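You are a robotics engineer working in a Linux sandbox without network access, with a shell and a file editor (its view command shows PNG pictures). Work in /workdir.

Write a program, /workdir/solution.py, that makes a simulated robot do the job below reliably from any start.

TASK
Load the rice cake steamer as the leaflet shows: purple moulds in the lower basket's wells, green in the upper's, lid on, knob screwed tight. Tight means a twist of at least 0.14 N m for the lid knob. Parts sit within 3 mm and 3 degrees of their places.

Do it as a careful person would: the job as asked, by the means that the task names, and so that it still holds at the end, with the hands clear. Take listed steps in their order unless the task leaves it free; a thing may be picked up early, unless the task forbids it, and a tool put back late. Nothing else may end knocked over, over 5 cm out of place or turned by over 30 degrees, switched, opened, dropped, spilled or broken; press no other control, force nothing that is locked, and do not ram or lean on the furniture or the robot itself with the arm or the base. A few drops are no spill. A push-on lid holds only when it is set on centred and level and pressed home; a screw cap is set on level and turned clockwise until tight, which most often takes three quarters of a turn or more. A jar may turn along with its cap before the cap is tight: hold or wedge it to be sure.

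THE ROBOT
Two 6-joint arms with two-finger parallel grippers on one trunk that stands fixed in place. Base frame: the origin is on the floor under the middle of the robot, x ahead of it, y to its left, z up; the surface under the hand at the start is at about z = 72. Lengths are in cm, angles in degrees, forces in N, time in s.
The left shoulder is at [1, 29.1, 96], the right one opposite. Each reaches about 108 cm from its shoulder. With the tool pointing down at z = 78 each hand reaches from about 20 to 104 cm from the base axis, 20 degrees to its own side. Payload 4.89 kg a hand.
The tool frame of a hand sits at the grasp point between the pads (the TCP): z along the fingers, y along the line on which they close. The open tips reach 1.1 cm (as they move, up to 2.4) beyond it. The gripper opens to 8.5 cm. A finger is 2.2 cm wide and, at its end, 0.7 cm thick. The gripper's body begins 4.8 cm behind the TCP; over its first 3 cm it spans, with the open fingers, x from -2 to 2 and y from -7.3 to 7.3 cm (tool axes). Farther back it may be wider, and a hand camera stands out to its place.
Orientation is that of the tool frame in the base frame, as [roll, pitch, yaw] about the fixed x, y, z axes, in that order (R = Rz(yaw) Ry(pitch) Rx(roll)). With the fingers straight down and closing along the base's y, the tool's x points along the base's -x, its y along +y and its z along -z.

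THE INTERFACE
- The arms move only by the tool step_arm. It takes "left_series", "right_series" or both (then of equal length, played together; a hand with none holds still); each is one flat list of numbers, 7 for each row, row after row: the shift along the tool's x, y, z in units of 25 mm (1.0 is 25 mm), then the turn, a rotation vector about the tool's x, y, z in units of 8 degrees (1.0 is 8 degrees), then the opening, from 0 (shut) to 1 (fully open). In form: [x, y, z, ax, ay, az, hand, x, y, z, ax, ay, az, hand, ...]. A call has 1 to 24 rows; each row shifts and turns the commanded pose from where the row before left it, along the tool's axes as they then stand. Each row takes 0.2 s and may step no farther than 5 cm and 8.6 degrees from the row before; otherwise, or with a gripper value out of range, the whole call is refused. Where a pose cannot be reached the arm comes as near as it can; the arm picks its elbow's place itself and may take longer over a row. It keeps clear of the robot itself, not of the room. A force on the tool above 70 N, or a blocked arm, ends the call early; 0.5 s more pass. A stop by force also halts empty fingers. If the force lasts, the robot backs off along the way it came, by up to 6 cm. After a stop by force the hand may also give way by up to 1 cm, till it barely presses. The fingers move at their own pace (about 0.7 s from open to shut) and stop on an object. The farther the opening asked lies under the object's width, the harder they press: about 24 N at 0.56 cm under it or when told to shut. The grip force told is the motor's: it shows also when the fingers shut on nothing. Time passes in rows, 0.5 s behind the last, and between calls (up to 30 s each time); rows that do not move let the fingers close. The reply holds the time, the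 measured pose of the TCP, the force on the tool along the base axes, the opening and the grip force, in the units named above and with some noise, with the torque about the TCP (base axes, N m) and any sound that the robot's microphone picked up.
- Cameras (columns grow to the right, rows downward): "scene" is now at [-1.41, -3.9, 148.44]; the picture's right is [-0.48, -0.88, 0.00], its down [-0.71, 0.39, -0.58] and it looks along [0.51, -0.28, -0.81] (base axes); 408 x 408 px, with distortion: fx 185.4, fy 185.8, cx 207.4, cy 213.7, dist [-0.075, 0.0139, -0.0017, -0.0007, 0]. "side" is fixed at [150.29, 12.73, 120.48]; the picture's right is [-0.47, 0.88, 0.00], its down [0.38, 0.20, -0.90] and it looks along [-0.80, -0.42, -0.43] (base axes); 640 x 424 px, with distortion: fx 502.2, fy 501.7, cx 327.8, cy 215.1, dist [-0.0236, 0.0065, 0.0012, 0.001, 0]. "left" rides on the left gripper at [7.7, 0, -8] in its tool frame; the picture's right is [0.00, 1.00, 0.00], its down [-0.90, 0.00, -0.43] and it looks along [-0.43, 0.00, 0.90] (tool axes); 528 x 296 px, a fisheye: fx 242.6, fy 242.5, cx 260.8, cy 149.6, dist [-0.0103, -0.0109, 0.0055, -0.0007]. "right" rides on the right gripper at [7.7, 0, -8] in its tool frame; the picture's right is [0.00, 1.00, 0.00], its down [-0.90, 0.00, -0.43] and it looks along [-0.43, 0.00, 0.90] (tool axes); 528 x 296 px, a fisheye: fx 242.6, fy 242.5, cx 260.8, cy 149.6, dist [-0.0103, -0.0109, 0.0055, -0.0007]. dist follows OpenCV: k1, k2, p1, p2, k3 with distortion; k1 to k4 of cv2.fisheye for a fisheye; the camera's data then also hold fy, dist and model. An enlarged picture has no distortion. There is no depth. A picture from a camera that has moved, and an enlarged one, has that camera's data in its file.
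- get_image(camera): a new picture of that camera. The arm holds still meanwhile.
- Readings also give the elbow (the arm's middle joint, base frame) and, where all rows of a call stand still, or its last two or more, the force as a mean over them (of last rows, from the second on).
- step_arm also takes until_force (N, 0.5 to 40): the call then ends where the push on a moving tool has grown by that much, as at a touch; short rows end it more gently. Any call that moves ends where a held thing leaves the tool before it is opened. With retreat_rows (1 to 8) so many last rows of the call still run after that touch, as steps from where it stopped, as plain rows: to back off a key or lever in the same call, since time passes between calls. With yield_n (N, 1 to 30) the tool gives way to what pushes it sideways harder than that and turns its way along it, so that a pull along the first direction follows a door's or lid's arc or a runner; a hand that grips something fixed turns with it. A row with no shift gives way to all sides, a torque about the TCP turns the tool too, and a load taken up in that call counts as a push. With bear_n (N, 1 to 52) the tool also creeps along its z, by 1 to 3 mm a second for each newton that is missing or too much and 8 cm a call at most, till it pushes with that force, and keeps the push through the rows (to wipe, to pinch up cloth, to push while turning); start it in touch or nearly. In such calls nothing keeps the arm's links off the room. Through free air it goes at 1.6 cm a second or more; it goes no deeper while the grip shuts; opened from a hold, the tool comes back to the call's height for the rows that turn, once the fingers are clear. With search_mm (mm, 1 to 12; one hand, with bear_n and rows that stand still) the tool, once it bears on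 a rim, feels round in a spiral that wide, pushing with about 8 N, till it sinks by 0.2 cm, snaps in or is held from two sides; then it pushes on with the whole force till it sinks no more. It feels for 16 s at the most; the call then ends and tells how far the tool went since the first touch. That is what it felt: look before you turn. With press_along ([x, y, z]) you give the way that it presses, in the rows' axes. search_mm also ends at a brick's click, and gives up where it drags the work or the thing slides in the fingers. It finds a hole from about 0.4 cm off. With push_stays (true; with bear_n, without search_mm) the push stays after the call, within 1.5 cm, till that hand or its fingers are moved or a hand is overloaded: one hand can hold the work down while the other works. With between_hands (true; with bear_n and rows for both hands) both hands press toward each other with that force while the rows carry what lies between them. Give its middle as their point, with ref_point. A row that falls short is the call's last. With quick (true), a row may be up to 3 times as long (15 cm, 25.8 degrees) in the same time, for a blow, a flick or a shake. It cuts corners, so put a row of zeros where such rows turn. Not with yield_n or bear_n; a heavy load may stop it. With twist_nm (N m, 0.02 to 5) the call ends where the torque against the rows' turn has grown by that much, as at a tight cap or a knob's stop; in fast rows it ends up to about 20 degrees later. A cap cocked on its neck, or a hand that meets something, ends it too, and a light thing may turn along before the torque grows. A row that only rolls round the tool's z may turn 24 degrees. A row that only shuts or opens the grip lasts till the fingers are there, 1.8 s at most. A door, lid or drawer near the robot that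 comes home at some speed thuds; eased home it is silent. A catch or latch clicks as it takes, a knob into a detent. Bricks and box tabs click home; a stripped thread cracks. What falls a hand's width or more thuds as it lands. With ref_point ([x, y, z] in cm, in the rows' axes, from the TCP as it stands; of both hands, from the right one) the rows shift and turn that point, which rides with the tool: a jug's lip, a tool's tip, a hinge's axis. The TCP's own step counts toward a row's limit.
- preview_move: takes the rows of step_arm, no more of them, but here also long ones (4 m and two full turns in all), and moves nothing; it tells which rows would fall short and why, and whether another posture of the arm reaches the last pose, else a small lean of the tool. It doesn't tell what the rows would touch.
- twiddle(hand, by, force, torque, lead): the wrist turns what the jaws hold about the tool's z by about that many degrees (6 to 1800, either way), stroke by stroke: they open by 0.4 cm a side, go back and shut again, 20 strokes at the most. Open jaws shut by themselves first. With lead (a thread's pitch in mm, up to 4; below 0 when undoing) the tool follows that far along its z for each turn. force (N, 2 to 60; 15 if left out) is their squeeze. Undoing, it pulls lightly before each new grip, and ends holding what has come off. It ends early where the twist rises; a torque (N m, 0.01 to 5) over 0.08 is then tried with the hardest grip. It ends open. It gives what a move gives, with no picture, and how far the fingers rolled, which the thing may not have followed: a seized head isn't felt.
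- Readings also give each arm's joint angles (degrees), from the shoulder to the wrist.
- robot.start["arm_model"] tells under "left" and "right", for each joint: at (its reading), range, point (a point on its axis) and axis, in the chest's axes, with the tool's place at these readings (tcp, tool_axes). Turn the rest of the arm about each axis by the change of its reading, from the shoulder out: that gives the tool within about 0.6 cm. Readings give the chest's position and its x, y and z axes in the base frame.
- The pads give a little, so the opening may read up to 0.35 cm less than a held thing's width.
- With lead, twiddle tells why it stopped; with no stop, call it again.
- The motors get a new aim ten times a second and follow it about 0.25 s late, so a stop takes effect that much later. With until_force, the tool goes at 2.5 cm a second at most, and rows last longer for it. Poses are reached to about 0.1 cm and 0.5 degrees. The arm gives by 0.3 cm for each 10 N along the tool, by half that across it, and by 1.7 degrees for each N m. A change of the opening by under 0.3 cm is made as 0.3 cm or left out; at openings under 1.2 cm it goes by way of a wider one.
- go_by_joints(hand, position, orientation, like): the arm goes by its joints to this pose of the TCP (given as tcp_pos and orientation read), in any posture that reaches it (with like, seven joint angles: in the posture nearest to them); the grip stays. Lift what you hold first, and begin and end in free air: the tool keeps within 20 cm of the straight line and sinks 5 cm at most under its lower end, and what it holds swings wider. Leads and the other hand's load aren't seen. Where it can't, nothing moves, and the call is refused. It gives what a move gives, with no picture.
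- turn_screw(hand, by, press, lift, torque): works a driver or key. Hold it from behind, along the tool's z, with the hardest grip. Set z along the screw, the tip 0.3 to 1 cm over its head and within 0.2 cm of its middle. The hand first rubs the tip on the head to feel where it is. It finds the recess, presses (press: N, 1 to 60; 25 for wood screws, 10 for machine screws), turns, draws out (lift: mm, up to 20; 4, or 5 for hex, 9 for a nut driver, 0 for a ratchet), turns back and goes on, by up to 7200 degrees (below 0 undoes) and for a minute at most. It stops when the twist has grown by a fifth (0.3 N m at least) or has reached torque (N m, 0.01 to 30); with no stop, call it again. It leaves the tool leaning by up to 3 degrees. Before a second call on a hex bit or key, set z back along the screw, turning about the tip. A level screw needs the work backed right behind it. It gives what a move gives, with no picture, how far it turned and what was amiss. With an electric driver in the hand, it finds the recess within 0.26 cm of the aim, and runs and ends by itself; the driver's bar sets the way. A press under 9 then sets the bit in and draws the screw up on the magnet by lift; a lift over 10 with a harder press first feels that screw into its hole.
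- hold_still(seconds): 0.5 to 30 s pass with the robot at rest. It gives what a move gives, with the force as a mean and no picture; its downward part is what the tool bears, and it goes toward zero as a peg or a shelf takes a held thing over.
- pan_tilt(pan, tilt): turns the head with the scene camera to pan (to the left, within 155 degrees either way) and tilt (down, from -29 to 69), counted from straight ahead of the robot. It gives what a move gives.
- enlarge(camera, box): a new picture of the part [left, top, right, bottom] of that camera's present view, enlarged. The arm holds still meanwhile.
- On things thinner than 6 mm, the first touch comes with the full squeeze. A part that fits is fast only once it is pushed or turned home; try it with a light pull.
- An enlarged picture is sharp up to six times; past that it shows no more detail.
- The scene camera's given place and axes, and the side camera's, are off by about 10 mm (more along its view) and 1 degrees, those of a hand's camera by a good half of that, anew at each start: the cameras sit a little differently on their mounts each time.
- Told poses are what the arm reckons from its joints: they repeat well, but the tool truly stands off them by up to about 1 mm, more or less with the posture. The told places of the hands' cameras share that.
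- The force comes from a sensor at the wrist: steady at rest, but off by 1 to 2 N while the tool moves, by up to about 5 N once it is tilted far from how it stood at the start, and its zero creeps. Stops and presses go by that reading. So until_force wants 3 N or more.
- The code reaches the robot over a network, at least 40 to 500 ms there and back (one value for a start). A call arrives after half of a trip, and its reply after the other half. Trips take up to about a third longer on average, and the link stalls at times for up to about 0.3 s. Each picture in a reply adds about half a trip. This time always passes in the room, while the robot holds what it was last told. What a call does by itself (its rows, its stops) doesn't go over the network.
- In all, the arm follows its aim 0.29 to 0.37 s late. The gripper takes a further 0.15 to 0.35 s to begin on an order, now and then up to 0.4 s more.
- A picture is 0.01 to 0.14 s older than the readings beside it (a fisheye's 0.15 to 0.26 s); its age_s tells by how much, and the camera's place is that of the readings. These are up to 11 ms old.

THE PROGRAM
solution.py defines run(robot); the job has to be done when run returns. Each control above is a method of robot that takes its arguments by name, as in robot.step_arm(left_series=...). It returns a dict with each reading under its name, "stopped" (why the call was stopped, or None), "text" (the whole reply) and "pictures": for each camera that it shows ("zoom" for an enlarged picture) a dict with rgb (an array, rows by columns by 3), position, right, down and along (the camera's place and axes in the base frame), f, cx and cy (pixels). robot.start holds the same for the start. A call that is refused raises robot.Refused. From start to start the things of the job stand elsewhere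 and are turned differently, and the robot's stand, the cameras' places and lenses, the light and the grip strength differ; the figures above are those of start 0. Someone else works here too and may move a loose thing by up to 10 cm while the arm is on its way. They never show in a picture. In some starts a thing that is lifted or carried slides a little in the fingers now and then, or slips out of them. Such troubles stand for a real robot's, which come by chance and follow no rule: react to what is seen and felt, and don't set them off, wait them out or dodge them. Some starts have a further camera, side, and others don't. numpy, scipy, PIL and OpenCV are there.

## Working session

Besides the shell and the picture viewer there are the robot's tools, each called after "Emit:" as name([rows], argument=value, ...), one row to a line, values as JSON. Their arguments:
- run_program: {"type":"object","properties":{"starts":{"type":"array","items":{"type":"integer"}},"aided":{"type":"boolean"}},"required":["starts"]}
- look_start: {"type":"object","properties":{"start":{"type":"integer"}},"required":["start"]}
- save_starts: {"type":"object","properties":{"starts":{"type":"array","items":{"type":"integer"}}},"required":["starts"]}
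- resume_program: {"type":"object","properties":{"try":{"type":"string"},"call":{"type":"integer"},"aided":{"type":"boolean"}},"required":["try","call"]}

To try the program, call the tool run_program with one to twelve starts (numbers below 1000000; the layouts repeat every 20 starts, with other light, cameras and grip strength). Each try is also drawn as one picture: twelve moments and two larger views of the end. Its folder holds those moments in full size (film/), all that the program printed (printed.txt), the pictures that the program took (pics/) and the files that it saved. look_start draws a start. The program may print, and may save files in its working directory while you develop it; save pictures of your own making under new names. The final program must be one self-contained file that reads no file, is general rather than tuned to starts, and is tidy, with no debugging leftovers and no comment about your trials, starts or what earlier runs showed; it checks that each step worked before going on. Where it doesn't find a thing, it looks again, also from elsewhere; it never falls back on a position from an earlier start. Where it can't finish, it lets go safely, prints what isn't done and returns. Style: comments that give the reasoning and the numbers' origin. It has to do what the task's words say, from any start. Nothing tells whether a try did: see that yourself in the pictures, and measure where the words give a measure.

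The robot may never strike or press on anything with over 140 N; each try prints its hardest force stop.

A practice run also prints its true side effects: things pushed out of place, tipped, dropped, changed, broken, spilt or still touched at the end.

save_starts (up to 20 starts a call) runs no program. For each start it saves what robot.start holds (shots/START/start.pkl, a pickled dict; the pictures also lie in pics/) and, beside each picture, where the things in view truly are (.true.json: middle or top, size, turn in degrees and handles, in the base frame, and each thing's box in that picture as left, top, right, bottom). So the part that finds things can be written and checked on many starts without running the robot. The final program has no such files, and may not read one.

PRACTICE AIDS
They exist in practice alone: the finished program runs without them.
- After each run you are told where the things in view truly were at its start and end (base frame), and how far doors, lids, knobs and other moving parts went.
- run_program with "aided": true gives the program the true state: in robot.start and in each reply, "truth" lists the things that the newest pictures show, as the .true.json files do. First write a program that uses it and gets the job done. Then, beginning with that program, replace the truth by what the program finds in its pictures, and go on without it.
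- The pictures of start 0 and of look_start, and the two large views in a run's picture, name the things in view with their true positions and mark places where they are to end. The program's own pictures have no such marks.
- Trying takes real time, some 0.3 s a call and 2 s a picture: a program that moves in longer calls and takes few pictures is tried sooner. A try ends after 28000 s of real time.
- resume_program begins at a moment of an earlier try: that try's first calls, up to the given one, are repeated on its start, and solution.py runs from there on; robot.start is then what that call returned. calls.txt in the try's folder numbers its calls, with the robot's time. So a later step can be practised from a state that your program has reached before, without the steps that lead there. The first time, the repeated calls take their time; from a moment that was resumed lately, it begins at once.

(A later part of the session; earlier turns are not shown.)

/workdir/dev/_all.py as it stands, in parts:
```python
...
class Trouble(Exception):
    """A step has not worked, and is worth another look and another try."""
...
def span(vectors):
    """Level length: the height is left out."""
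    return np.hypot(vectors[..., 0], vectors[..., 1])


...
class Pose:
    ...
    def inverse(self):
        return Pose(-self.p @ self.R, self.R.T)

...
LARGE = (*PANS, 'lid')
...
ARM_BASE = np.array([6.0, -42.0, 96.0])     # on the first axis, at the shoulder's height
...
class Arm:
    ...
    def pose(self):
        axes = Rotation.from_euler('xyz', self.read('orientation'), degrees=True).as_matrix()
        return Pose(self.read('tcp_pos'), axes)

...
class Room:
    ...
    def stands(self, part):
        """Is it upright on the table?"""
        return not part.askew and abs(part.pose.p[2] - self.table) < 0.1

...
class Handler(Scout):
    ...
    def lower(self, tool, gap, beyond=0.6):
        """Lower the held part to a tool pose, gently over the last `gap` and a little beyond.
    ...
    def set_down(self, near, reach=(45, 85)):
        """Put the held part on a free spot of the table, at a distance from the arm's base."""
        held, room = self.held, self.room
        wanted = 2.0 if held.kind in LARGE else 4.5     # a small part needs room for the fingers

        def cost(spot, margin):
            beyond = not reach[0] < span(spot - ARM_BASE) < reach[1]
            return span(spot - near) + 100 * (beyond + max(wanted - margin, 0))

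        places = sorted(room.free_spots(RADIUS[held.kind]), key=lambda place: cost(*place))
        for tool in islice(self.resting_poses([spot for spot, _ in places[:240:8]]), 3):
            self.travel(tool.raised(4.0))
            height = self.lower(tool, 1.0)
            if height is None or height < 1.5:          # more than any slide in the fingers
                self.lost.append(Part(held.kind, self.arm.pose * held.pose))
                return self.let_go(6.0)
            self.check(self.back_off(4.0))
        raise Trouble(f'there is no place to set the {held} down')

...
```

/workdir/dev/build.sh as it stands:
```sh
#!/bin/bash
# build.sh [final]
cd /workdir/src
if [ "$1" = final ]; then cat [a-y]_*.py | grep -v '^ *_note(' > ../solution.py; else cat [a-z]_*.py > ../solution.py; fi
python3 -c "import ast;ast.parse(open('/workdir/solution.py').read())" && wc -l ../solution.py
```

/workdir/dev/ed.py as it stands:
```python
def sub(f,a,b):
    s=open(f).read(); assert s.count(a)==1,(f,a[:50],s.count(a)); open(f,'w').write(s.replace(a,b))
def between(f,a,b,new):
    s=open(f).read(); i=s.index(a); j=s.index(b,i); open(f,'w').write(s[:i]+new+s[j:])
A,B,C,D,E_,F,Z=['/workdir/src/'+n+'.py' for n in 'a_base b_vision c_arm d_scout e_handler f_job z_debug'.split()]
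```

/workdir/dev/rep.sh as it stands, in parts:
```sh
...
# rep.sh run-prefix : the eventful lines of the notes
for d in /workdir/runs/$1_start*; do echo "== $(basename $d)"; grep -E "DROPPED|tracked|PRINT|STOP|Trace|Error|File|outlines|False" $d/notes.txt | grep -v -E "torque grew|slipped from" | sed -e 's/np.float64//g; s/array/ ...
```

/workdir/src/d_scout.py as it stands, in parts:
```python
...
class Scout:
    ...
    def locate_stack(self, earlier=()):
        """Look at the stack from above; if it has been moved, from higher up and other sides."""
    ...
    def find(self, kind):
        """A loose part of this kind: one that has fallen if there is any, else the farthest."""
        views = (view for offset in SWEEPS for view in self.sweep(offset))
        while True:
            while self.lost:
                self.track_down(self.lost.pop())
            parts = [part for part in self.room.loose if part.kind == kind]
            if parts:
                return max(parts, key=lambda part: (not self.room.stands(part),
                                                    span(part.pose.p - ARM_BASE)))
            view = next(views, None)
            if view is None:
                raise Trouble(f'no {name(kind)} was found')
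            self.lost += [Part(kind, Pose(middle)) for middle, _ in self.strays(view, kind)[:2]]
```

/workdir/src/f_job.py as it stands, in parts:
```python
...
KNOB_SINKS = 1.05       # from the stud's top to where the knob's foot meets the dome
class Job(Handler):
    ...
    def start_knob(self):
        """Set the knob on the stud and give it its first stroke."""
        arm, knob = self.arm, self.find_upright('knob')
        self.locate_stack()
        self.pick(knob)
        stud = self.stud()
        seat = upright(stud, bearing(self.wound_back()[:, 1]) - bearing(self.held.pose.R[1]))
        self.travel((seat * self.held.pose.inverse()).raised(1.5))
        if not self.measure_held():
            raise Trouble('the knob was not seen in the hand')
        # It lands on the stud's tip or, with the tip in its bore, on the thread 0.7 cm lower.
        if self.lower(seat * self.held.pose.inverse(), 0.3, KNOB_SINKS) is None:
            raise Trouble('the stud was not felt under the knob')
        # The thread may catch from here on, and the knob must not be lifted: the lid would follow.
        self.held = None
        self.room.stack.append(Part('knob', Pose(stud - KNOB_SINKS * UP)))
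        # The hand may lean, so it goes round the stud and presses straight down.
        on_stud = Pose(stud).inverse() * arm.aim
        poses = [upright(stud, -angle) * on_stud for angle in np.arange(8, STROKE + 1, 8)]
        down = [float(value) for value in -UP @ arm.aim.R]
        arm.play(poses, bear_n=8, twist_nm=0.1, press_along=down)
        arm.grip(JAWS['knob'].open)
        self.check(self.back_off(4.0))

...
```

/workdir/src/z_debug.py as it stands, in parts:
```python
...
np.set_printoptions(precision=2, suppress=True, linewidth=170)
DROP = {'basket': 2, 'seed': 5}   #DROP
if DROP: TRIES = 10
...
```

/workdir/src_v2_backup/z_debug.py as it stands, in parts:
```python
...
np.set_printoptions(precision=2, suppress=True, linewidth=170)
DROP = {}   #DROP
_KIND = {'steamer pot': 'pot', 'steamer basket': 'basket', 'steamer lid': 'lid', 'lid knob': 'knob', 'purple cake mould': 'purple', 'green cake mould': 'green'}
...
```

```bash
cd /workdir; grep -h -A1 "held knob" runs/0[23]*_start*/notes.txt | grep -E "lowered|held knob" | sed 's/  */ /g' | awk '/held knob/{e=$0; sub(/.*err/,"",e)} /lowered/{print $4, e}' | cut -c1-40 | sort | awk '{printf "%s | ", $0} NR%4==0{print ""}'; cd dev; python3 - <<'EOF'
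from ed import *
sub(F,'''        # It lands on the stud's tip or, with the tip in its bore, on the thread 0.7 cm lower.
        if self.lower(seat * self.held.pose.inverse(), 0.3, KNOB_SINKS) is None:
            raise Trouble('the stud was not felt under the knob')
        # The thread may catch from here on, and the knob must not be lifted: the lid would follow.
''','''        # It lands on the stud's tip or, with the tip in its bore, on the thread 0.7 cm lower. The
        # thread catches at the lightest touch, so it goes on till it would be 1 cm into the dome.
        if self.lower(seat * self.held.pose.inverse(), 0.3, KNOB_SINKS + 1.0) is None:
            raise Trouble('the stud was not felt under the knob')
        # From here on the knob must not be lifted: the lid would follow.
''')
sub(E_,'''        wanted = 2.0 if held.kind in LARGE else 4.5     # a small part needs room for the fingers
''','''        wanted = 2.0 if held.kind in LARGE else 4.5     # a small part needs room for the fingers
        if held.kind == 'basket':       # it barely fits beside the stack, which may have shifted
            self.locate_stack()
''')
EOF
```

```text
-0.02  [ 0.21 -0.22 0.12] tilt 0.4/1 | -0.04  [ 0.15 -0.13 0.03] tilt 0.1/0 | -0.06  [ 0.1 -0.12 0.07] tilt 0.2/0 | -0.1  [ 0.09 -0.09 0.09] tilt 0.1/0 | 
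-0.12  [ 0.05 -0.06 0. ] tilt 0.2/0 | -0.12  [ 0.07 -0.08 0.01] tilt 0.2/0 | -0.12  [ 0.11 -0.14 0.1 ] tilt 0.1/0 | -0.15  [ 0.07 -0.01 0.14] tilt 0.1/0 | 
-0.15  [0.02 0.01 0.04] tilt 0.1/0 | -0.16  [ 0.13 -0.03 0.02] tilt 0.1/0 | -0.19  [ 0.03 -0.01 -0.02] tilt 0.1/0 | -0.21  [ 0.03 -0.05 0.05] tilt 0.2/0 | 
-0.59  [ 0.07 -0.1 0.06] tilt 0.1/0 | -0.62  [ 0.04 -0.2 0.21] tilt 0.2/0 | -0.63  [ 0.04 -0.07 0.01] tilt 0.2/0 | -0.63  [-0.01 -0.06 0.08] tilt 0.2/0 | 
-0.64  [ 0.06 -0.08 0.05] tilt 0.1/0 | -0.65  [ 0.1 0. -0.02] tilt 0.1/0 | -0.65  [ 0.13 -0.09 0.12] tilt 0.1/0 | -0.67  [ 0.06 -0.05 -0.03] tilt 0.2/0 | 
-0.67  [ 0.14 -0.02 0.04] tilt 0.2/0 | -0.68  [ 0.05 -0.21 0. ] tilt 0.1/0 | -0.68  [ 0.1 -0.01 0.03] tilt 0.2/0 | -0.69  [ 0.03 -0.05 0.03] tilt 0.0/0 | 
-0.73  [ 0.08 -0.06 -0.04] tilt 0.4/0 | -0.76  [ 0.06 -0.19 -0.05] tilt 0.2/0 | 0.02  [ 0.09 -0.16 0.17] tilt 0.2/0 | 0.03  [ 0.17 -0.2 0.14] tilt 0.1/0 | 
0.04  [ 0.23 -0.16 0.1 ] tilt 0.1/0 | 0.07  [ 0.13 -0.15 0.17] tilt 0.2/0 | 0.13  [ 0.16 -0.05 0.22] tilt 0.2/0 | 0.13  [ 0.22 -0.18 0.12] tilt 0.0/0 | 
0.19  [ 0.18 -0.28 0.24] tilt 0.1/0 | 0.22  [ 0.23 -0.19 0.24] tilt 0.1/0 | None  [-0.02 -0.07 0.03] tilt 0.4/0 | None  [-0.05 0.07 -0.31] tilt 0.3/0 | 
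```

```bash
cd /workdir; grep -l "stud was not felt" runs/*/notes.txt; for f in $(grep -l "stud was not felt" runs/*/notes.txt | grep -v 031_); do grep -B6 -A5 "stud was not felt" $f | sed -e 's/np.float64//g; s/array//g; s/  */ /g' | cut -c1-200; done; grep -h "knobfit\|screwed" runs/0[23]*_start*/notes.txt | sed 's/  */ /g' | cut -c1-120 | tail -24
```

```text
runs/020_start3/notes.txt
runs/031_start127/notes.txt
[311 t570] lowered -0.0 [ 0.05 0.03 -0. ] [ 0.3 -0.1 0.4]
[315 t574] refit lid err [-0.04 0.06 0.04] tilt 0.0/0
[317 t575] refit lid err [-0.02 0.07 0.04] tilt 0.0/0
[324 t588] picked knob [ 45.81 -14.82 71.99] err [ 0.01 0.08 -0.06] tilt 0.0/0 [0. 0. 3.61] 0.0 3.24
[327 t596] held knob True [0.07 0.06 3.59] 0.0 err [-0.02 -0.07 0.03] tilt 0.4/0
[330 t601] lowered None [-0. -0.05 -0.67] [-0.6 0. 0.1]
[330 t601] PRINT Trying again: the stud was not felt under the knob.
[332 t606] STOP stopped in row 12 (right hand): the force on the tool passed its limit at 84 N ( [] [82.89, -21.49, 84.43] 1.6
[332 t606] PRINT Trying again: the knob slipped from the fingers.
[346 t627] tracked knob [ 82.96 -21.6 82.19] -> [(([ 76.91, -28.95, 88.08]), 'err [-5.49 -6.75 6.68] tilt 81.7/64', (1.84))]
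[348 t629] refit lid None
[351 t638] refit lid None
[499 t929] screwed 0.24 [ 0.03 -0.02 1.95] [0.11 0. 0.24]
[505 t936] knobfit [-0.01 -0.06 0. ] 0.9438202247191011
[457 t831] screwed 0.26 [0.03 0.02 2.02] [-0.16 0.19 0.24]
[463 t837] knobfit [ 0.03 -0. 0.11] 0.9772727272727273
[442 t862] screwed 0.24 [-0.01 0.03 2.08] [-0.06 0.07 0.21]
[448 t869] knobfit [-0.06 -0.06 0.03] 1.0
[427 t789] screwed 0.26 [0.04 0.03 2.16] [-0.03 0.14 0.24]
[433 t796] knobfit [ 0.04 -0.04 0.04] 0.9888888888888889
[464 t871] screwed 0.24 [ 0.09 -0. 2.12] [-0.06 0.28 0.24]
[470 t878] knobfit [ 0.02 -0.06 -0.06] 0.989247311827957
[424 t750] screwed 0.22999999999999998 [-0.01 0.01 2.24] [0.16 0.28 0.24]
[430 t756] knobfit [-0.08 -0.01 0. ] 1.0
[509 t1060] screwed 0.22999999999999998 [ 0.05 -0.08 2.35] [0.08 0.14 0.24]
[515 t1067] knobfit [ 0.02 -0.05 -0.02] 0.989010989010989
[523 t1120] screwed 0.23 [ 0.06 -0.03 2.17] [-0.05 0.13 0.22]
[529 t1128] knobfit [ 0.03 -0.04 -0.03] 0.9555555555555556
[388 t709] screwed 0.22 [0.05 0. 2.26] [-0.01 0.14 0.2 ]
[394 t715] knobfit [-0.03 -0.04 0.07] 1.0
[435 t805] screwed 0.22999999999999998 [ 0.05 -0.02 2.17] [0.11 0.01 0.24]
[441 t811] knobfit [ 0.01 -0.04 -0.03] 1.0
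[343 t683] screwed 0.24000000000000002 [0.03 0.02 2.25] [0.03 0.2 0.23]
[349 t690] knobfit [ 0.03 -0.02 0. ] 0.8863636363636364
[328 t632] screwed 0.23 [0.08 0.02 2. ] [0.12 0.02 0.23]
[334 t638] knobfit [ 0.02 -0.03 -0.04] 1.0
```

```bash
cd /workdir/dev; python3 - <<'EOF'
from ed import *
sub(D,'''        """A loose part of this kind: one that has fallen if there is any, else the farthest."""
''','''        """A loose part of this kind: one that has fallen if there is any, else the farthest.

        There is only one lid and one knob, so of those the surest sighting is taken.
        """
        def rank(part):
            single = kind in ('lid', 'knob')
            return not self.room.stands(part), part.weight if single else span(part.pose.p - ARM_BASE)

''')
sub(D,'''                return max(parts, key=lambda part: (not self.room.stands(part),
                                                    span(part.pose.p - ARM_BASE)))
''','''                return max(parts, key=rank)
''')
sub(Z,"DROP = {'basket': 2, 'seed': 5}   #DROP","DROP = {}   #DROP")
EOF
./build.sh
```

```text
2068 ../solution.py
```

Emit:
run_program(starts=[127,200,201,202,203,204,205,206,208,209,210,211], aided=true)

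```text
start 127: the program ran to its end; ended at 600 s after 316 calls; force stops 0; side effects: none; picture: runs/032_start127/film.png
truly, at the start (base frame, cm): steamer pot middle [72.0, -32.7, 74.7], turned -180.0 degrees; steamer basket middle [96.6, -35.6, 74.4], turned 148.0 degrees; purple cake mould middle [86.2, -18.1, 73.4], turned 166.0 degrees; purple cake mould middle [76.0, -11.1, 73.4], turned -61.0 degrees; purple cake mould middle [67.5, -13.6, 73.4], turned -123.0 degrees; purple cake mould middle [76.4, -19.9, 73.4], turned -121.0 degrees; purple cake mould middle [57.6, -15.9, 73.4], turned -132.0 degrees; steamer basket middle [48.5, -35.9, 74.4], turned -142.0 degrees; green cake mould middle [36.6, -10.4, 73.4], turned -49.0 degrees; green cake mould middle [30.5, -42.1, 73.4], turned -156.0 degrees; green cake mould middle [43.7, -14.2, 73.4], turned -117.0 degrees; green cake mould middle [29.1, -10.6, 73.4], turned -126.0 degrees; green cake mould middle [49.9, -13.0, 73.4], turned 177.0 degrees; steamer lid middle [105.6, -18.5, 73.9], turned -180.0 degrees; lid knob middle [29.9, -34.4, 73.4], turned 0.0 degrees; steamer leaflet middle [72.0, -53.8, 85.3], turned -180.0 degrees
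truly, at the end (base frame, cm): steamer pot middle [72.0, -32.7, 74.7], turned 180.0 degrees; steamer basket middle [72.1, -32.7, 79.1], turned 180.0 degrees; purple cake mould middle [72.1, -37.4, 78.5], turned 136.0 degrees; purple cake mould middle [76.6, -34.2, 78.5], turned 0.0 degrees; purple cake mould middle [69.4, -28.9, 78.5], turned -63.0 degrees; purple cake mould middle [74.9, -28.9, 78.5], turned -121.0 degrees; purple cake mould middle [67.8, -34.1, 78.5], turned 98.0 degrees; steamer basket middle [72.0, -32.8, 83.2], turned 180.0 degrees; green cake mould middle [74.8, -29.0, 82.6], turned 11.0 degrees; green cake mould middle [67.7, -34.2, 82.6], turned -74.0 degrees; green cake mould middle [76.5, -34.2, 82.6], turned -37.0 degrees; green cake mould middle [69.3, -29.0, 82.6], turned -76.0 degrees; green cake mould middle [72.0, -37.5, 82.6], turned -143.0 degrees; steamer lid middle [72.1, -32.7, 86.8], turned 170.0 degrees; lid knob middle [72.1, -32.7, 89.1], turned -78.0 degrees; steamer leaflet middle [72.0, -53.8, 85.3], turned -180.0 degrees
Trying again: the fingers missed the green mould.
The knob is tight at 0.22 N m.
The steamer is loaded and closed.

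start 200: the program ran to its end; ended at 639 s after 313 calls; force stops 0; side effects: none; picture: runs/032_start200/film.png
truly, at the start (base frame, cm): steamer pot middle [72.0, -32.7, 74.7], turned -180.0 degrees; steamer basket middle [96.0, -35.2, 74.4], turned 146.0 degrees; purple cake mould middle [84.6, -13.8, 73.4], turned 46.0 degrees; purple cake mould middle [92.3, -18.4, 73.4], turned 155.0 degrees; purple cake mould middle [61.3, -17.7, 73.4], turned -158.0 degrees; purple cake mould middle [70.8, -12.0, 73.4], turned -73.0 degrees; purple cake mould middle [54.3, -18.4, 73.4], turned -86.0 degrees; steamer basket middle [47.6, -35.7, 74.4], turned -145.0 degrees; green cake mould middle [53.9, -12.3, 73.4], turned -174.0 degrees; green cake mould middle [74.6, -20.6, 73.4], turned 90.0 degrees; green cake mould middle [29.7, -17.2, 73.4], turned 1.0 degrees; green cake mould middle [35.8, -14.7, 73.4], turned 57.0 degrees; green cake mould middle [45.3, -12.5, 73.4], turned -64.0 degrees; steamer lid middle [107.1, -18.6, 73.9], turned 176.0 degrees; lid knob middle [43.6, -53.0, 73.4], turned 131.0 degrees; steamer leaflet middle [73.1, -54.2, 85.3], turned 180.0 degrees
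truly, at the end (base frame, cm): steamer pot middle [72.0, -32.7, 74.7], turned 180.0 degrees; steamer basket middle [72.0, -32.7, 79.1], turned -180.0 degrees; purple cake mould middle [76.5, -34.2, 78.5], turned -54.0 degrees; purple cake mould middle [72.0, -37.3, 78.5], turned -156.0 degrees; purple cake mould middle [69.3, -28.9, 78.5], turned -88.0 degrees; purple cake mould middle [74.8, -28.9, 78.5], turned -4.0 degrees; purple cake mould middle [67.7, -34.1, 78.5], turned 153.0 degrees; steamer basket middle [71.9, -32.7, 83.2], turned 180.0 degrees; green cake mould middle [76.3, -34.1, 82.6], turned -74.0 degrees; green cake mould middle [71.8, -37.4, 82.6], turned 81.0 degrees; green cake mould middle [67.5, -34.0, 82.6], turned -129.0 degrees; green cake mould middle [69.1, -28.8, 82.6], turned 43.0 degrees; green cake mould middle [74.7, -28.9, 82.6], turned 12.0 degrees; steamer lid middle [71.9, -32.7, 86.8], turned 170.0 degrees; lid knob middle [71.9, -32.7, 89.1], turned 23.0 degrees; steamer leaflet middle [73.1, -54.2, 85.3], turned 180.0 degrees
Trying again: the fingers missed the green mould.
The knob is tight at 0.24 N m.
The steamer is loaded and closed.

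start 201: the program ran to its end; ended at 696 s after 336 calls; force stops 0; side effects: none; picture: runs/032_start201/film.png
truly, at the start (base frame, cm): steamer pot middle [72.0, -32.7, 74.7], turned -180.0 degrees; steamer basket middle [95.5, -35.7, 74.4], turned 140.0 degrees; purple cake mould middle [62.0, -12.8, 73.4], turned 79.0 degrees; purple cake mould middle [78.5, -13.0, 73.4], turned -64.0 degrees; purple cake mould middle [94.4, -12.8, 73.4], turned -48.0 degrees; purple cake mould middle [68.3, -18.7, 73.4], turned -180.0 degrees; purple cake mould middle [55.5, -13.1, 73.4], turned -83.0 degrees; steamer basket middle [48.4, -32.8, 74.4], turned -149.0 degrees; green cake mould middle [29.9, -16.9, 73.4], turned 10.0 degrees; green cake mould middle [78.0, -19.3, 73.4], turned 97.0 degrees; green cake mould middle [30.3, -38.1, 73.4], turned -104.0 degrees; green cake mould middle [46.3, -11.9, 73.4], turned -9.0 degrees; green cake mould middle [30.1, -31.0, 73.4], turned -36.0 degrees; steamer lid middle [109.2, -20.0, 73.9], turned -179.0 degrees; lid knob middle [37.3, -15.2, 73.4], turned -79.0 degrees; steamer leaflet middle [72.0, -53.8, 85.3], turned -180.0 degrees
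truly, at the end (base frame, cm): steamer pot middle [72.0, -32.7, 74.7], turned 180.0 degrees; steamer basket middle [72.1, -32.6, 79.1], turned 180.0 degrees; purple cake mould middle [69.4, -28.8, 78.5], turned 161.0 degrees; purple cake mould middle [76.6, -34.1, 78.5], turned -174.0 degrees; purple cake mould middle [72.1, -37.1, 78.5], turned 2.0 degrees; purple cake mould middle [74.8, -29.0, 78.5], turned 100.0 degrees; purple cake mould middle [67.8, -34.1, 78.5], turned 147.0 degrees; steamer basket middle [72.1, -32.8, 83.2], turned -180.0 degrees; green cake mould middle [74.9, -29.0, 82.6], turned 71.0 degrees; green cake mould middle [72.1, -37.5, 82.6], turned 77.0 degrees; green cake mould middle [67.8, -34.2, 82.6], turned -74.0 degrees; green cake mould middle [76.6, -34.2, 82.6], turned 51.0 degrees; green cake mould middle [69.4, -29.0, 82.6], turned -126.0 degrees; steamer lid middle [72.1, -32.9, 86.8], turned -173.0 degrees; lid knob middle [72.1, -32.9, 89.1], turned -151.0 degrees; steamer leaflet middle [72.0, -53.8, 85.3], turned -180.0 degrees
Trying again: the fingers missed the purple mould.
The knob is tight at 0.25 N m.
The steamer is loaded and closed.

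start 202: the program ran to its end; ended at 629 s after 320 calls; force stops 0; side effects: none; picture: runs/032_start202/film.png
truly, at the start (base frame, cm): steamer pot middle [72.0, -32.7, 74.7], turned -180.0 degrees; steamer basket middle [96.6, -34.9, 74.4], turned 146.0 degrees; purple cake mould middle [78.3, -17.5, 73.4], turned 80.0 degrees; purple cake mould middle [84.6, -17.4, 73.4], turned 78.0 degrees; purple cake mould middle [96.2, -11.1, 73.4], turned -146.0 degrees; purple cake mould middle [70.5, -18.5, 73.4], turned -167.0 degrees; purple cake mould middle [86.1, -10.3, 73.4], turned -97.0 degrees; steamer basket middle [48.5, -35.9, 74.4], turned -142.0 degrees; green cake mould middle [53.5, -15.7, 73.4], turned 17.0 degrees; green cake mould middle [63.1, -11.9, 73.4], turned -48.0 degrees; green cake mould middle [34.1, -18.0, 73.4], turned -13.0 degrees; green cake mould middle [33.1, -54.5, 73.4], turned -32.0 degrees; green cake mould middle [70.4, -11.6, 73.4], turned -17.0 degrees; steamer lid middle [109.2, -17.6, 73.9], turned 178.0 degrees; lid knob middle [30.9, -25.0, 73.4], turned 139.0 degrees; steamer leaflet middle [72.0, -53.8, 85.3], turned -180.0 degrees
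truly, at the end (base frame, cm): steamer pot middle [72.0, -32.7, 74.7], turned 180.0 degrees; steamer basket middle [72.1, -32.7, 79.1], turned -180.0 degrees; purple cake mould middle [69.5, -29.0, 78.5], turned 20.0 degrees; purple cake mould middle [74.9, -28.9, 78.5], turned 138.0 degrees; purple cake mould middle [72.1, -37.4, 78.5], turned 114.0 degrees; purple cake mould middle [67.7, -34.0, 78.5], turned 93.0 degrees; purple cake mould middle [76.6, -34.1, 78.5], turned -47.0 degrees; steamer basket middle [72.0, -32.7, 83.2], turned -180.0 degrees; green cake mould middle [74.7, -28.9, 82.6], turned 77.0 degrees; green cake mould middle [76.5, -34.1, 82.6], turned 5.0 degrees; green cake mould middle [69.3, -28.9, 82.6], turned 61.0 degrees; green cake mould middle [67.7, -34.1, 82.6], turned -61.0 degrees; green cake mould middle [72.0, -37.4, 82.6], turned -47.0 degrees; steamer lid middle [72.0, -32.8, 86.8], turned 173.0 degrees; lid knob middle [72.0, -32.8, 89.1], turned 56.0 degrees; steamer leaflet middle [72.0, -53.8, 85.3], turned -180.0 degrees
The knob is tight at 0.25 N m.
The steamer is loaded and closed.

start 203: the program ran to its end; ended at 611 s after 320 calls; force stops 0; side effects: none; picture: runs/032_start203/film.png
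truly, at the start (base frame, cm): steamer pot middle [72.0, -32.7, 74.7], turned -180.0 degrees; steamer basket middle [95.2, -35.9, 74.4], turned 142.0 degrees; purple cake mould middle [87.8, -12.6, 73.4], turned -118.0 degrees; purple cake mould middle [90.0, -18.9, 73.4], turned 180.0 degrees; purple cake mould middle [59.0, -11.8, 73.4], turned -173.0 degrees; purple cake mould middle [67.1, -11.7, 73.4], turned 172.0 degrees; purple cake mould middle [72.7, -19.3, 73.4], turned 172.0 degrees; steamer basket middle [47.7, -35.5, 74.4], turned -147.0 degrees; green cake mould middle [39.3, -13.9, 73.4], turned 130.0 degrees; green cake mould middle [55.1, -18.2, 73.4], turned -47.0 degrees; green cake mould middle [30.0, -22.8, 73.4], turned -15.0 degrees; green cake mould middle [30.7, -33.1, 73.4], turned 175.0 degrees; green cake mould middle [74.7, -11.4, 73.4], turned 165.0 degrees; steamer lid middle [108.7, -17.7, 73.9], turned 178.0 degrees; lid knob middle [45.8, -14.9, 73.4], turned -131.0 degrees; steamer leaflet middle [77.7, -54.7, 85.3], turned -180.0 degrees
truly, at the end (base frame, cm): steamer pot middle [72.0, -32.7, 74.7], turned 180.0 degrees; steamer basket middle [72.2, -32.6, 79.1], turned -180.0 degrees; purple cake mould middle [76.6, -34.1, 78.5], turned 142.0 degrees; purple cake mould middle [72.3, -37.3, 78.5], turned -160.0 degrees; purple cake mould middle [67.8, -34.1, 78.5], turned -123.0 degrees; purple cake mould middle [69.5, -29.0, 78.5], turned -123.0 degrees; purple cake mould middle [74.8, -28.9, 78.5], turned 143.0 degrees; steamer basket middle [72.1, -32.6, 83.2], turned 180.0 degrees; green cake mould middle [74.9, -28.8, 82.6], turned -160.0 degrees; green cake mould middle [76.6, -34.1, 82.6], turned 12.0 degrees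; green cake mould middle [69.4, -28.8, 82.6], turned 44.0 degrees; green cake mould middle [67.6, -34.0, 82.6], turned -175.0 degrees; green cake mould middle [72.1, -37.3, 82.6], turned 135.0 degrees; steamer lid middle [72.1, -32.7, 86.8], turned 174.0 degrees; lid knob middle [72.1, -32.7, 89.1], turned 153.0 degrees; steamer leaflet middle [77.7, -54.7, 85.3], turned -180.0 degrees
The knob is tight at 0.26 N m.
The steamer is loaded and closed.

start 204: the program ran to its end; ended at 590 s after 304 calls; force stops 0; side effects: none; picture: runs/032_start204/film.png
truly, at the start (base frame, cm): steamer pot middle [72.0, -32.7, 74.7], turned -180.0 degrees; steamer basket middle [96.5, -35.2, 74.4], turned 140.0 degrees; purple cake mould middle [72.6, -12.1, 73.4], turned -112.0 degrees; purple cake mould middle [93.3, -16.4, 73.4], turned 138.0 degrees; purple cake mould middle [75.7, -19.2, 73.4], turned -58.0 degrees; purple cake mould middle [84.5, -12.8, 73.4], turned -98.0 degrees; purple cake mould middle [55.5, -15.8, 73.4], turned -162.0 degrees; steamer basket middle [48.5, -35.9, 74.4], turned -142.0 degrees; green cake mould middle [30.9, -14.0, 73.4], turned 138.0 degrees; green cake mould middle [62.2, -12.6, 73.4], turned 119.0 degrees; green cake mould middle [43.5, -18.0, 73.4], turned 152.0 degrees; green cake mould middle [30.7, -32.2, 73.4], turned -80.0 degrees; green cake mould middle [39.2, -10.8, 73.4], turned 150.0 degrees; steamer lid middle [107.2, -19.7, 73.9], turned -180.0 degrees; lid knob middle [28.9, -23.8, 73.4], turned -107.0 degrees; steamer leaflet middle [72.0, -53.8, 85.3], turned -180.0 degrees
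truly, at the end (base frame, cm): steamer pot middle [72.1, -32.7, 74.7], turned 180.0 degrees; steamer basket middle [72.2, -32.6, 79.1], turned 180.0 degrees; purple cake mould middle [69.5, -28.9, 78.5], turned -52.0 degrees; purple cake mould middle [72.3, -37.2, 78.5], turned 158.0 degrees; purple cake mould middle [75.0, -28.9, 78.5], turned -88.0 degrees; purple cake mould middle [76.7, -34.1, 78.5], turned 161.0 degrees; purple cake mould middle [67.9, -33.9, 78.5], turned -112.0 degrees; steamer basket middle [72.4, -32.6, 83.2], turned 179.0 degrees; green cake mould middle [69.7, -28.7, 82.6], turned -152.0 degrees; green cake mould middle [72.3, -37.2, 82.6], turned 159.0 degrees; green cake mould middle [75.2, -28.8, 82.6], turned -149.0 degrees; green cake mould middle [67.9, -33.9, 82.6], turned -61.0 degrees; green cake mould middle [76.8, -34.0, 82.6], turned -140.0 degrees; steamer lid middle [72.4, -32.5, 86.8], turned 160.0 degrees; lid knob middle [72.4, -32.5, 89.1], turned 157.0 degrees; steamer leaflet middle [72.0, -53.8, 85.3], turned -180.0 degrees
Trying again: the arm stopped (it fell short of its aim).
The knob is tight at 0.22 N m.
The steamer is loaded and closed.

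start 205: the program ran to its end; ended at 617 s after 309 calls; force stops 0; side effects: none; picture: runs/032_start205/film.png
truly, at the start (base frame, cm): steamer pot middle [72.0, -32.7, 74.7], turned -180.0 degrees; steamer basket middle [96.8, -35.6, 74.4], turned 142.0 degrees; purple cake mould middle [78.9, -18.2, 73.4], turned -84.0 degrees; purple cake mould middle [89.4, -13.5, 73.4], turned -162.0 degrees; purple cake mould middle [56.5, -12.5, 73.4], turned 155.0 degrees; purple cake mould middle [64.3, -17.7, 73.4], turned -121.0 degrees; purple cake mould middle [71.7, -12.0, 73.4], turned -63.0 degrees; steamer basket middle [48.5, -35.9, 74.4], turned -142.0 degrees; green cake mould middle [40.2, -17.2, 73.4], turned 98.0 degrees; green cake mould middle [40.1, -8.2, 73.4], turned -75.0 degrees; green cake mould middle [49.6, -11.3, 73.4], turned 1.0 degrees; green cake mould middle [31.2, -18.4, 73.4], turned -69.0 degrees; green cake mould middle [47.9, -17.3, 73.4], turned -160.0 degrees; steamer lid middle [107.3, -18.1, 73.9], turned 176.0 degrees; lid knob middle [31.3, -39.3, 73.4], turned -170.0 degrees; steamer leaflet middle [72.5, -54.4, 85.3], turned -180.0 degrees
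truly, at the end (base frame, cm): steamer pot middle [72.0, -32.7, 74.7], turned 180.0 degrees; steamer basket middle [72.1, -32.6, 79.1], turned -180.0 degrees; purple cake mould middle [76.6, -34.1, 78.5], turned 156.0 degrees; purple cake mould middle [72.2, -37.2, 78.5], turned -153.0 degrees; purple cake mould middle [67.8, -34.1, 78.5], turned -154.0 degrees; purple cake mould middle [69.5, -28.9, 78.5], turned 128.0 degrees; purple cake mould middle [74.9, -28.9, 78.5], turned 7.0 degrees; steamer basket middle [72.1, -32.7, 83.2], turned 180.0 degrees; green cake mould middle [69.3, -28.9, 82.6], turned 157.0 degrees; green cake mould middle [74.9, -28.9, 82.6], turned -15.0 degrees; green cake mould middle [72.1, -37.3, 82.6], turned 41.0 degrees; green cake mould middle [67.7, -34.1, 82.6], turned 162.0 degrees; green cake mould middle [76.5, -34.1, 82.6], turned -80.0 degrees; steamer lid middle [72.1, -32.6, 86.8], turned 169.0 degrees; lid knob middle [72.1, -32.6, 89.1], turned 129.0 degrees; steamer leaflet middle [72.5, -54.4, 85.3], turned -180.0 degrees
The knob is tight at 0.24 N m.
The steamer is loaded and closed.

start 206: the program ran to its end; ended at 626 s after 327 calls; force stops 0; side effects: none; picture: runs/032_start206/film.png
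truly, at the start (base frame, cm): steamer pot middle [72.0, -32.7, 74.7], turned -180.0 degrees; steamer basket middle [95.2, -35.9, 74.4], turned 142.0 degrees; purple cake mould middle [74.0, -11.0, 73.4], turned -30.0 degrees; purple cake mould middle [88.6, -19.0, 73.4], turned -10.0 degrees; purple cake mould middle [80.7, -14.4, 73.4], turned 167.0 degrees; purple cake mould middle [95.2, -15.7, 73.4], turned -27.0 degrees; purple cake mould middle [64.7, -17.2, 73.4], turned -166.0 degrees; steamer basket middle [48.5, -35.9, 74.4], turned -142.0 degrees; green cake mould middle [37.0, -12.9, 73.4], turned 130.0 degrees; green cake mould middle [67.2, -9.9, 73.4], turned 55.0 degrees; green cake mould middle [28.7, -12.9, 73.4], turned -55.0 degrees; green cake mould middle [56.5, -18.0, 73.4], turned 146.0 degrees; green cake mould middle [71.2, -19.3, 73.4], turned 11.0 degrees; steamer lid middle [108.9, -18.6, 73.9], turned -176.0 degrees; lid knob middle [29.8, -27.6, 73.4], turned 126.0 degrees; steamer leaflet middle [72.5, -54.2, 85.3], turned 179.0 degrees
truly, at the end (base frame, cm): steamer pot middle [72.1, -32.7, 74.7], turned 180.0 degrees; steamer basket middle [72.1, -32.7, 79.1], turned -180.0 degrees; purple cake mould middle [69.4, -29.1, 78.5], turned -119.0 degrees; purple cake mould middle [76.6, -34.2, 78.5], turned -110.0 degrees; purple cake mould middle [74.8, -28.9, 78.5], turned -123.0 degrees; purple cake mould middle [72.1, -37.2, 78.5], turned 23.0 degrees; purple cake mould middle [67.8, -34.1, 78.5], turned -116.0 degrees; steamer basket middle [72.0, -32.7, 83.2], turned 180.0 degrees; green cake mould middle [69.3, -29.0, 82.6], turned -161.0 degrees; green cake mould middle [72.0, -37.4, 82.6], turned 25.0 degrees; green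 cake mould middle [67.7, -34.1, 82.6], turned 165.0 degrees; green cake mould middle [74.8, -28.9, 82.6], turned -144.0 degrees; green cake mould middle [76.5, -34.3, 82.6], turned 91.0 degrees; steamer lid middle [72.0, -32.7, 86.8], turned -170.0 degrees; lid knob middle [72.0, -32.7, 89.1], turned 52.0 degrees; steamer leaflet middle [72.5, -54.2, 85.3], turned 179.0 degrees
Trying again: the arm stopped (it fell short of its aim).
The knob is tight at 0.24 N m.
The steamer is loaded and closed.

start 208: the program ran to its end; ended at 742 s after 296 calls; force stops 0; side effects: none; picture: runs/032_start208/film.png
truly, at the start (base frame, cm): steamer pot middle [72.0, -32.7, 74.7], turned -180.0 degrees; steamer basket middle [98.7, -34.3, 74.4], turned 135.0 degrees; purple cake mould middle [81.8, -14.7, 73.4], turned 81.0 degrees; purple cake mould middle [75.3, -11.1, 73.4], turned -10.0 degrees; purple cake mould middle [93.7, -14.9, 73.4], turned -21.0 degrees; purple cake mould middle [74.8, -18.5, 73.4], turned 72.0 degrees; purple cake mould middle [39.3, -10.5, 73.4], turned 12.0 degrees; steamer basket middle [46.3, -32.7, 74.4], turned -153.0 degrees; green cake mould middle [26.5, -17.9, 73.4], turned 111.0 degrees; green cake mould middle [67.7, -18.4, 73.4], turned 85.0 degrees; green cake mould middle [49.4, -12.5, 73.4], turned 111.0 degrees; green cake mould middle [26.5, -32.4, 73.4], turned -149.0 degrees; green cake mould middle [27.5, -10.4, 73.4], turned 156.0 degrees; steamer lid middle [107.2, -19.6, 73.9], turned -180.0 degrees; lid knob middle [29.2, -25.1, 73.4], turned 125.0 degrees; steamer leaflet middle [72.0, -53.8, 85.3], turned -180.0 degrees
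truly, at the end (base frame, cm): steamer pot middle [72.1, -32.7, 74.7], turned 180.0 degrees; steamer basket middle [72.1, -32.6, 79.1], turned -180.0 degrees; purple cake mould middle [76.6, -34.0, 78.5], turned 138.0 degrees; purple cake mould middle [74.9, -28.9, 78.5], turned -121.0 degrees; purple cake mould middle [72.2, -37.2, 78.5], turned -81.0 degrees; purple cake mould middle [69.4, -28.9, 78.5], turned 142.0 degrees; purple cake mould middle [67.9, -34.1, 78.5], turned 62.0 degrees; steamer basket middle [72.1, -32.6, 83.2], turned -180.0 degrees; green cake mould middle [69.3, -28.8, 82.6], turned -179.0 degrees; green cake mould middle [72.2, -37.3, 82.6], turned 22.0 degrees; green cake mould middle [76.6, -34.1, 82.6], turned 171.0 degrees; green cake mould middle [67.7, -34.1, 82.6], turned -179.0 degrees; green cake mould middle [74.8, -28.8, 82.6], turned -154.0 degrees; steamer lid middle [72.1, -32.7, 86.8], turned 174.0 degrees; lid knob middle [72.1, -32.7, 89.1], turned 50.0 degrees; steamer leaflet middle [72.0, -53.8, 85.3], turned -180.0 degrees
The knob is tight at 0.23 N m.
The steamer is loaded and closed.

start 209: the program ran to its end; ended at 329 s after 174 calls; force stops 0; side effects: none; picture: runs/032_start209/film.png
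truly, at the start (base frame, cm): steamer pot middle [72.0, -27.7, 74.7], turned -180.0 degrees; steamer basket middle [98.1, -30.5, 74.4], turned 140.0 degrees; purple cake mould middle [88.7, -12.9, 73.4], turned 74.0 degrees; purple cake mould middle [72.5, -11.2, 73.4], turned 82.0 degrees; purple cake mould middle [55.0, -12.9, 73.4], turned 16.0 degrees; purple cake mould middle [78.8, -10.0, 73.4], turned 94.0 degrees; purple cake mould middle [62.3, -14.2, 73.4], turned 174.0 degrees; steamer basket middle [48.5, -30.9, 74.4], turned -142.0 degrees; green cake mould middle [35.0, -9.9, 73.4], turned -18.0 degrees; green cake mould middle [42.2, -12.9, 73.4], turned 45.0 degrees; green cake mould middle [65.6, -7.3, 73.4], turned 29.0 degrees; green cake mould middle [28.3, -8.3, 73.4], turned -25.0 degrees; green cake mould middle [57.2, -6.3, 73.4], turned 168.0 degrees; steamer lid middle [107.6, -13.3, 73.9], turned -176.0 degrees; lid knob middle [31.0, -34.0, 73.4], turned -133.0 degrees; steamer leaflet middle [72.0, -48.8, 85.3], turned -180.0 degrees
truly, at the end (base frame, cm): steamer pot middle [72.0, -27.7, 74.7], turned -180.0 degrees; steamer basket middle [106.7, -31.6, 74.4], turned 137.0 degrees; purple cake mould middle [88.7, -12.9, 73.4], turned 74.0 degrees; purple cake mould middle [72.5, -11.2, 73.4], turned 82.0 degrees; purple cake mould middle [55.0, -12.9, 73.4], turned 16.0 degrees; purple cake mould middle [78.8, -10.0, 73.4], turned 94.0 degrees; purple cake mould middle [62.3, -14.2, 73.4], turned 174.0 degrees; steamer basket middle [48.5, -30.9, 74.4], turned -142.0 degrees; green cake mould middle [35.0, -9.9, 73.4], turned -18.0 degrees; green cake mould middle [42.2, -12.9, 73.4], turned 45.0 degrees; green cake mould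 middle [65.6, -7.3, 73.4], turned 29.0 degrees; green cake mould middle [28.3, -8.3, 73.4], turned -25.0 degrees; green cake mould middle [57.2, -6.3, 73.4], turned 168.0 degrees; steamer lid middle [107.6, -13.3, 73.9], turned -176.0 degrees; lid knob middle [31.0, -34.0, 73.4], turned -133.0 degrees; steamer leaflet middle [72.0, -48.8, 85.3], turned -180.0 degrees
Trying again: the fingers missed the basket.
Trying again: there is no room to grip the basket.
Trying again: there is no room to grip the basket.
Trying again: there is no room to grip the basket.
Trying again: there is no room to grip the basket.
Trying again: there is no room to grip the basket.
Trying again: there is no room to grip the basket.
Stopped: there is no room to grip the basket. Not done: the lower basket, the purple moulds, the upper basket, the green moulds, the lid, the knob.

start 210: the program ran to its end; ended at 580 s after 296 calls; force stops 0; side effects: none; picture: runs/032_start210/film.png
truly, at the start (base frame, cm): steamer pot middle [72.0, -32.7, 74.7], turned -180.0 degrees; steamer basket middle [99.5, -35.1, 74.4], turned 154.0 degrees; purple cake mould middle [86.6, -19.3, 73.4], turned 89.0 degrees; purple cake mould middle [93.1, -12.6, 73.4], turned 155.0 degrees; purple cake mould middle [80.9, -13.1, 73.4], turned 165.0 degrees; purple cake mould middle [50.5, -15.4, 73.4], turned 40.0 degrees; purple cake mould middle [67.7, -17.4, 73.4], turned 165.0 degrees; steamer basket middle [48.3, -33.4, 74.4], turned -147.0 degrees; green cake mould middle [29.5, -24.9, 73.4], turned 88.0 degrees; green cake mould middle [42.0, -13.0, 73.4], turned 107.0 degrees; green cake mould middle [61.2, -15.6, 73.4], turned -155.0 degrees; green cake mould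 middle [32.4, -13.1, 73.4], turned 147.0 degrees; green cake mould middle [63.8, -9.4, 73.4], turned -3.0 degrees; steamer lid middle [107.2, -19.7, 73.9], turned 180.0 degrees; lid knob middle [30.8, -45.2, 73.4], turned -169.0 degrees; steamer leaflet middle [72.0, -53.9, 85.3], turned -180.0 degrees
truly, at the end (base frame, cm): steamer pot middle [72.0, -32.7, 74.7], turned 180.0 degrees; steamer basket middle [72.0, -32.8, 79.1], turned 180.0 degrees; purple cake mould middle [76.5, -34.3, 78.5], turned -12.0 degrees; purple cake mould middle [72.0, -37.4, 78.5], turned -175.0 degrees; purple cake mould middle [74.8, -29.1, 78.5], turned -135.0 degrees; purple cake mould middle [67.7, -34.1, 78.5], turned 90.0 degrees; purple cake mould middle [69.3, -29.1, 78.5], turned 84.0 degrees; steamer basket middle [72.0, -32.8, 83.2], turned 180.0 degrees; green cake mould middle [67.7, -34.3, 82.6], turned 148.0 degrees; green cake mould middle [74.8, -29.1, 82.6], turned -5.0 degrees; green cake mould middle [76.5, -34.3, 82.6], turned -68.0 degrees; green cake mould middle [69.4, -29.1, 82.6], turned -153.0 degrees; green cake mould middle [72.0, -37.5, 82.6], turned 37.0 degrees; steamer lid middle [72.0, -32.9, 86.8], turned 173.0 degrees; lid knob middle [72.0, -32.9, 89.1], turned 122.0 degrees; steamer leaflet middle [72.0, -53.9, 85.3], turned -180.0 degrees
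The knob is tight at 0.26 N m.
The steamer is loaded and closed.

start 211: the program ran to its end; ended at 597 s after 295 calls; force stops 0; side effects: none; picture: runs/032_start211/film.png
truly, at the start (base frame, cm): steamer pot middle [72.0, -32.7, 74.7], turned -180.0 degrees; steamer basket middle [95.9, -35.7, 74.4], turned 140.0 degrees; purple cake mould middle [66.2, -16.4, 73.4], turned 175.0 degrees; purple cake mould middle [72.2, -19.4, 73.4], turned -166.0 degrees; purple cake mould middle [72.1, -13.4, 73.4], turned 180.0 degrees; purple cake mould middle [79.0, -11.0, 73.4], turned 7.0 degrees; purple cake mould middle [85.5, -16.9, 73.4], turned -163.0 degrees; steamer basket middle [46.7, -35.4, 74.4], turned -151.0 degrees; green cake mould middle [56.5, -8.7, 73.4], turned 129.0 degrees; green cake mould middle [50.4, -18.7, 73.4], turned -94.0 degrees; green cake mould middle [28.8, -26.6, 73.4], turned -82.0 degrees; green cake mould middle [30.0, -15.3, 73.4], turned 127.0 degrees; green cake mould middle [43.9, -15.9, 73.4], turned -180.0 degrees; steamer lid middle [105.7, -19.2, 73.9], turned 170.0 degrees; lid knob middle [36.9, -12.4, 73.4], turned -153.0 degrees; steamer leaflet middle [72.0, -53.8, 85.3], turned -180.0 degrees
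truly, at the end (base frame, cm): steamer pot middle [72.0, -32.7, 74.7], turned 180.0 degrees; steamer basket middle [72.1, -32.7, 79.1], turned 180.0 degrees; purple cake mould middle [67.7, -34.1, 78.5], turned 45.0 degrees; purple cake mould middle [69.2, -29.0, 78.5], turned -116.0 degrees; purple cake mould middle [74.8, -29.0, 78.5], turned -161.0 degrees; purple cake mould middle [76.5, -34.2, 78.5], turned -92.0 degrees; purple cake mould middle [72.1, -37.3, 78.5], turned -123.0 degrees; steamer basket middle [72.0, -32.9, 83.2], turned -180.0 degrees; green cake mould middle [72.0, -37.6, 82.6], turned 169.0 degrees; green cake mould middle [76.5, -34.3, 82.6], turned -14.0 degrees; green cake mould middle [67.6, -34.3, 82.6], turned -112.0 degrees; green cake mould middle [69.2, -29.1, 82.6], turned -164.0 degrees; green cake mould middle [74.7, -29.1, 82.6], turned -110.0 degrees; steamer lid middle [71.9, -33.0, 86.8], turned 160.0 degrees; lid knob middle [71.9, -33.0, 89.1], turned 118.0 degrees; steamer leaflet middle [72.0, -53.8, 85.3], turned -180.0 degrees
The knob is tight at 0.22 N m.
The steamer is loaded and closed.
```

```bash
cd /workdir && wc -l src/*.py && ls runs | tail -15 && cat dev/ed.py && cat dev/build.sh
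```

```text
   237 src/a_base.py
   517 src/b_vision.py
   319 src/c_arm.py
   381 src/d_scout.py
   279 src/e_handler.py
   259 src/f_job.py
    76 src/z_debug.py
  2068 total
031_start128
031_start130
031_start139
032_start127
032_start200
032_start201
032_start202
032_start203
032_start204
032_start205
032_start206
032_start208
032_start209
032_start210
032_start211
def sub(f,a,b):
    s=open(f).read(); assert s.count(a)==1,(f,a[:50],s.count(a)); open(f,'w').write(s.replace(a,b))
def between(f,a,b,new):
    s=open(f).read(); i=s.index(a); j=s.index(b,i); open(f,'w').write(s[:i]+new+s[j:])
A,B,C,D,E_,F,Z=['/workdir/src/'+n+'.py' for n in 'a_base b_vision c_arm d_scout e_handler f_job z_debug'.split()]
#!/bin/bash
# build.sh [final]
cd /workdir/src
if [ "$1" = final ]; then cat [a-y]_*.py | grep -v '^ *_note(' > ../solution.py; else cat [a-z]_*.py > ../solution.py; fi
python3 -c "import ast;ast.parse(open('/workdir/solution.py').read())" && wc -l ../solution.py
```

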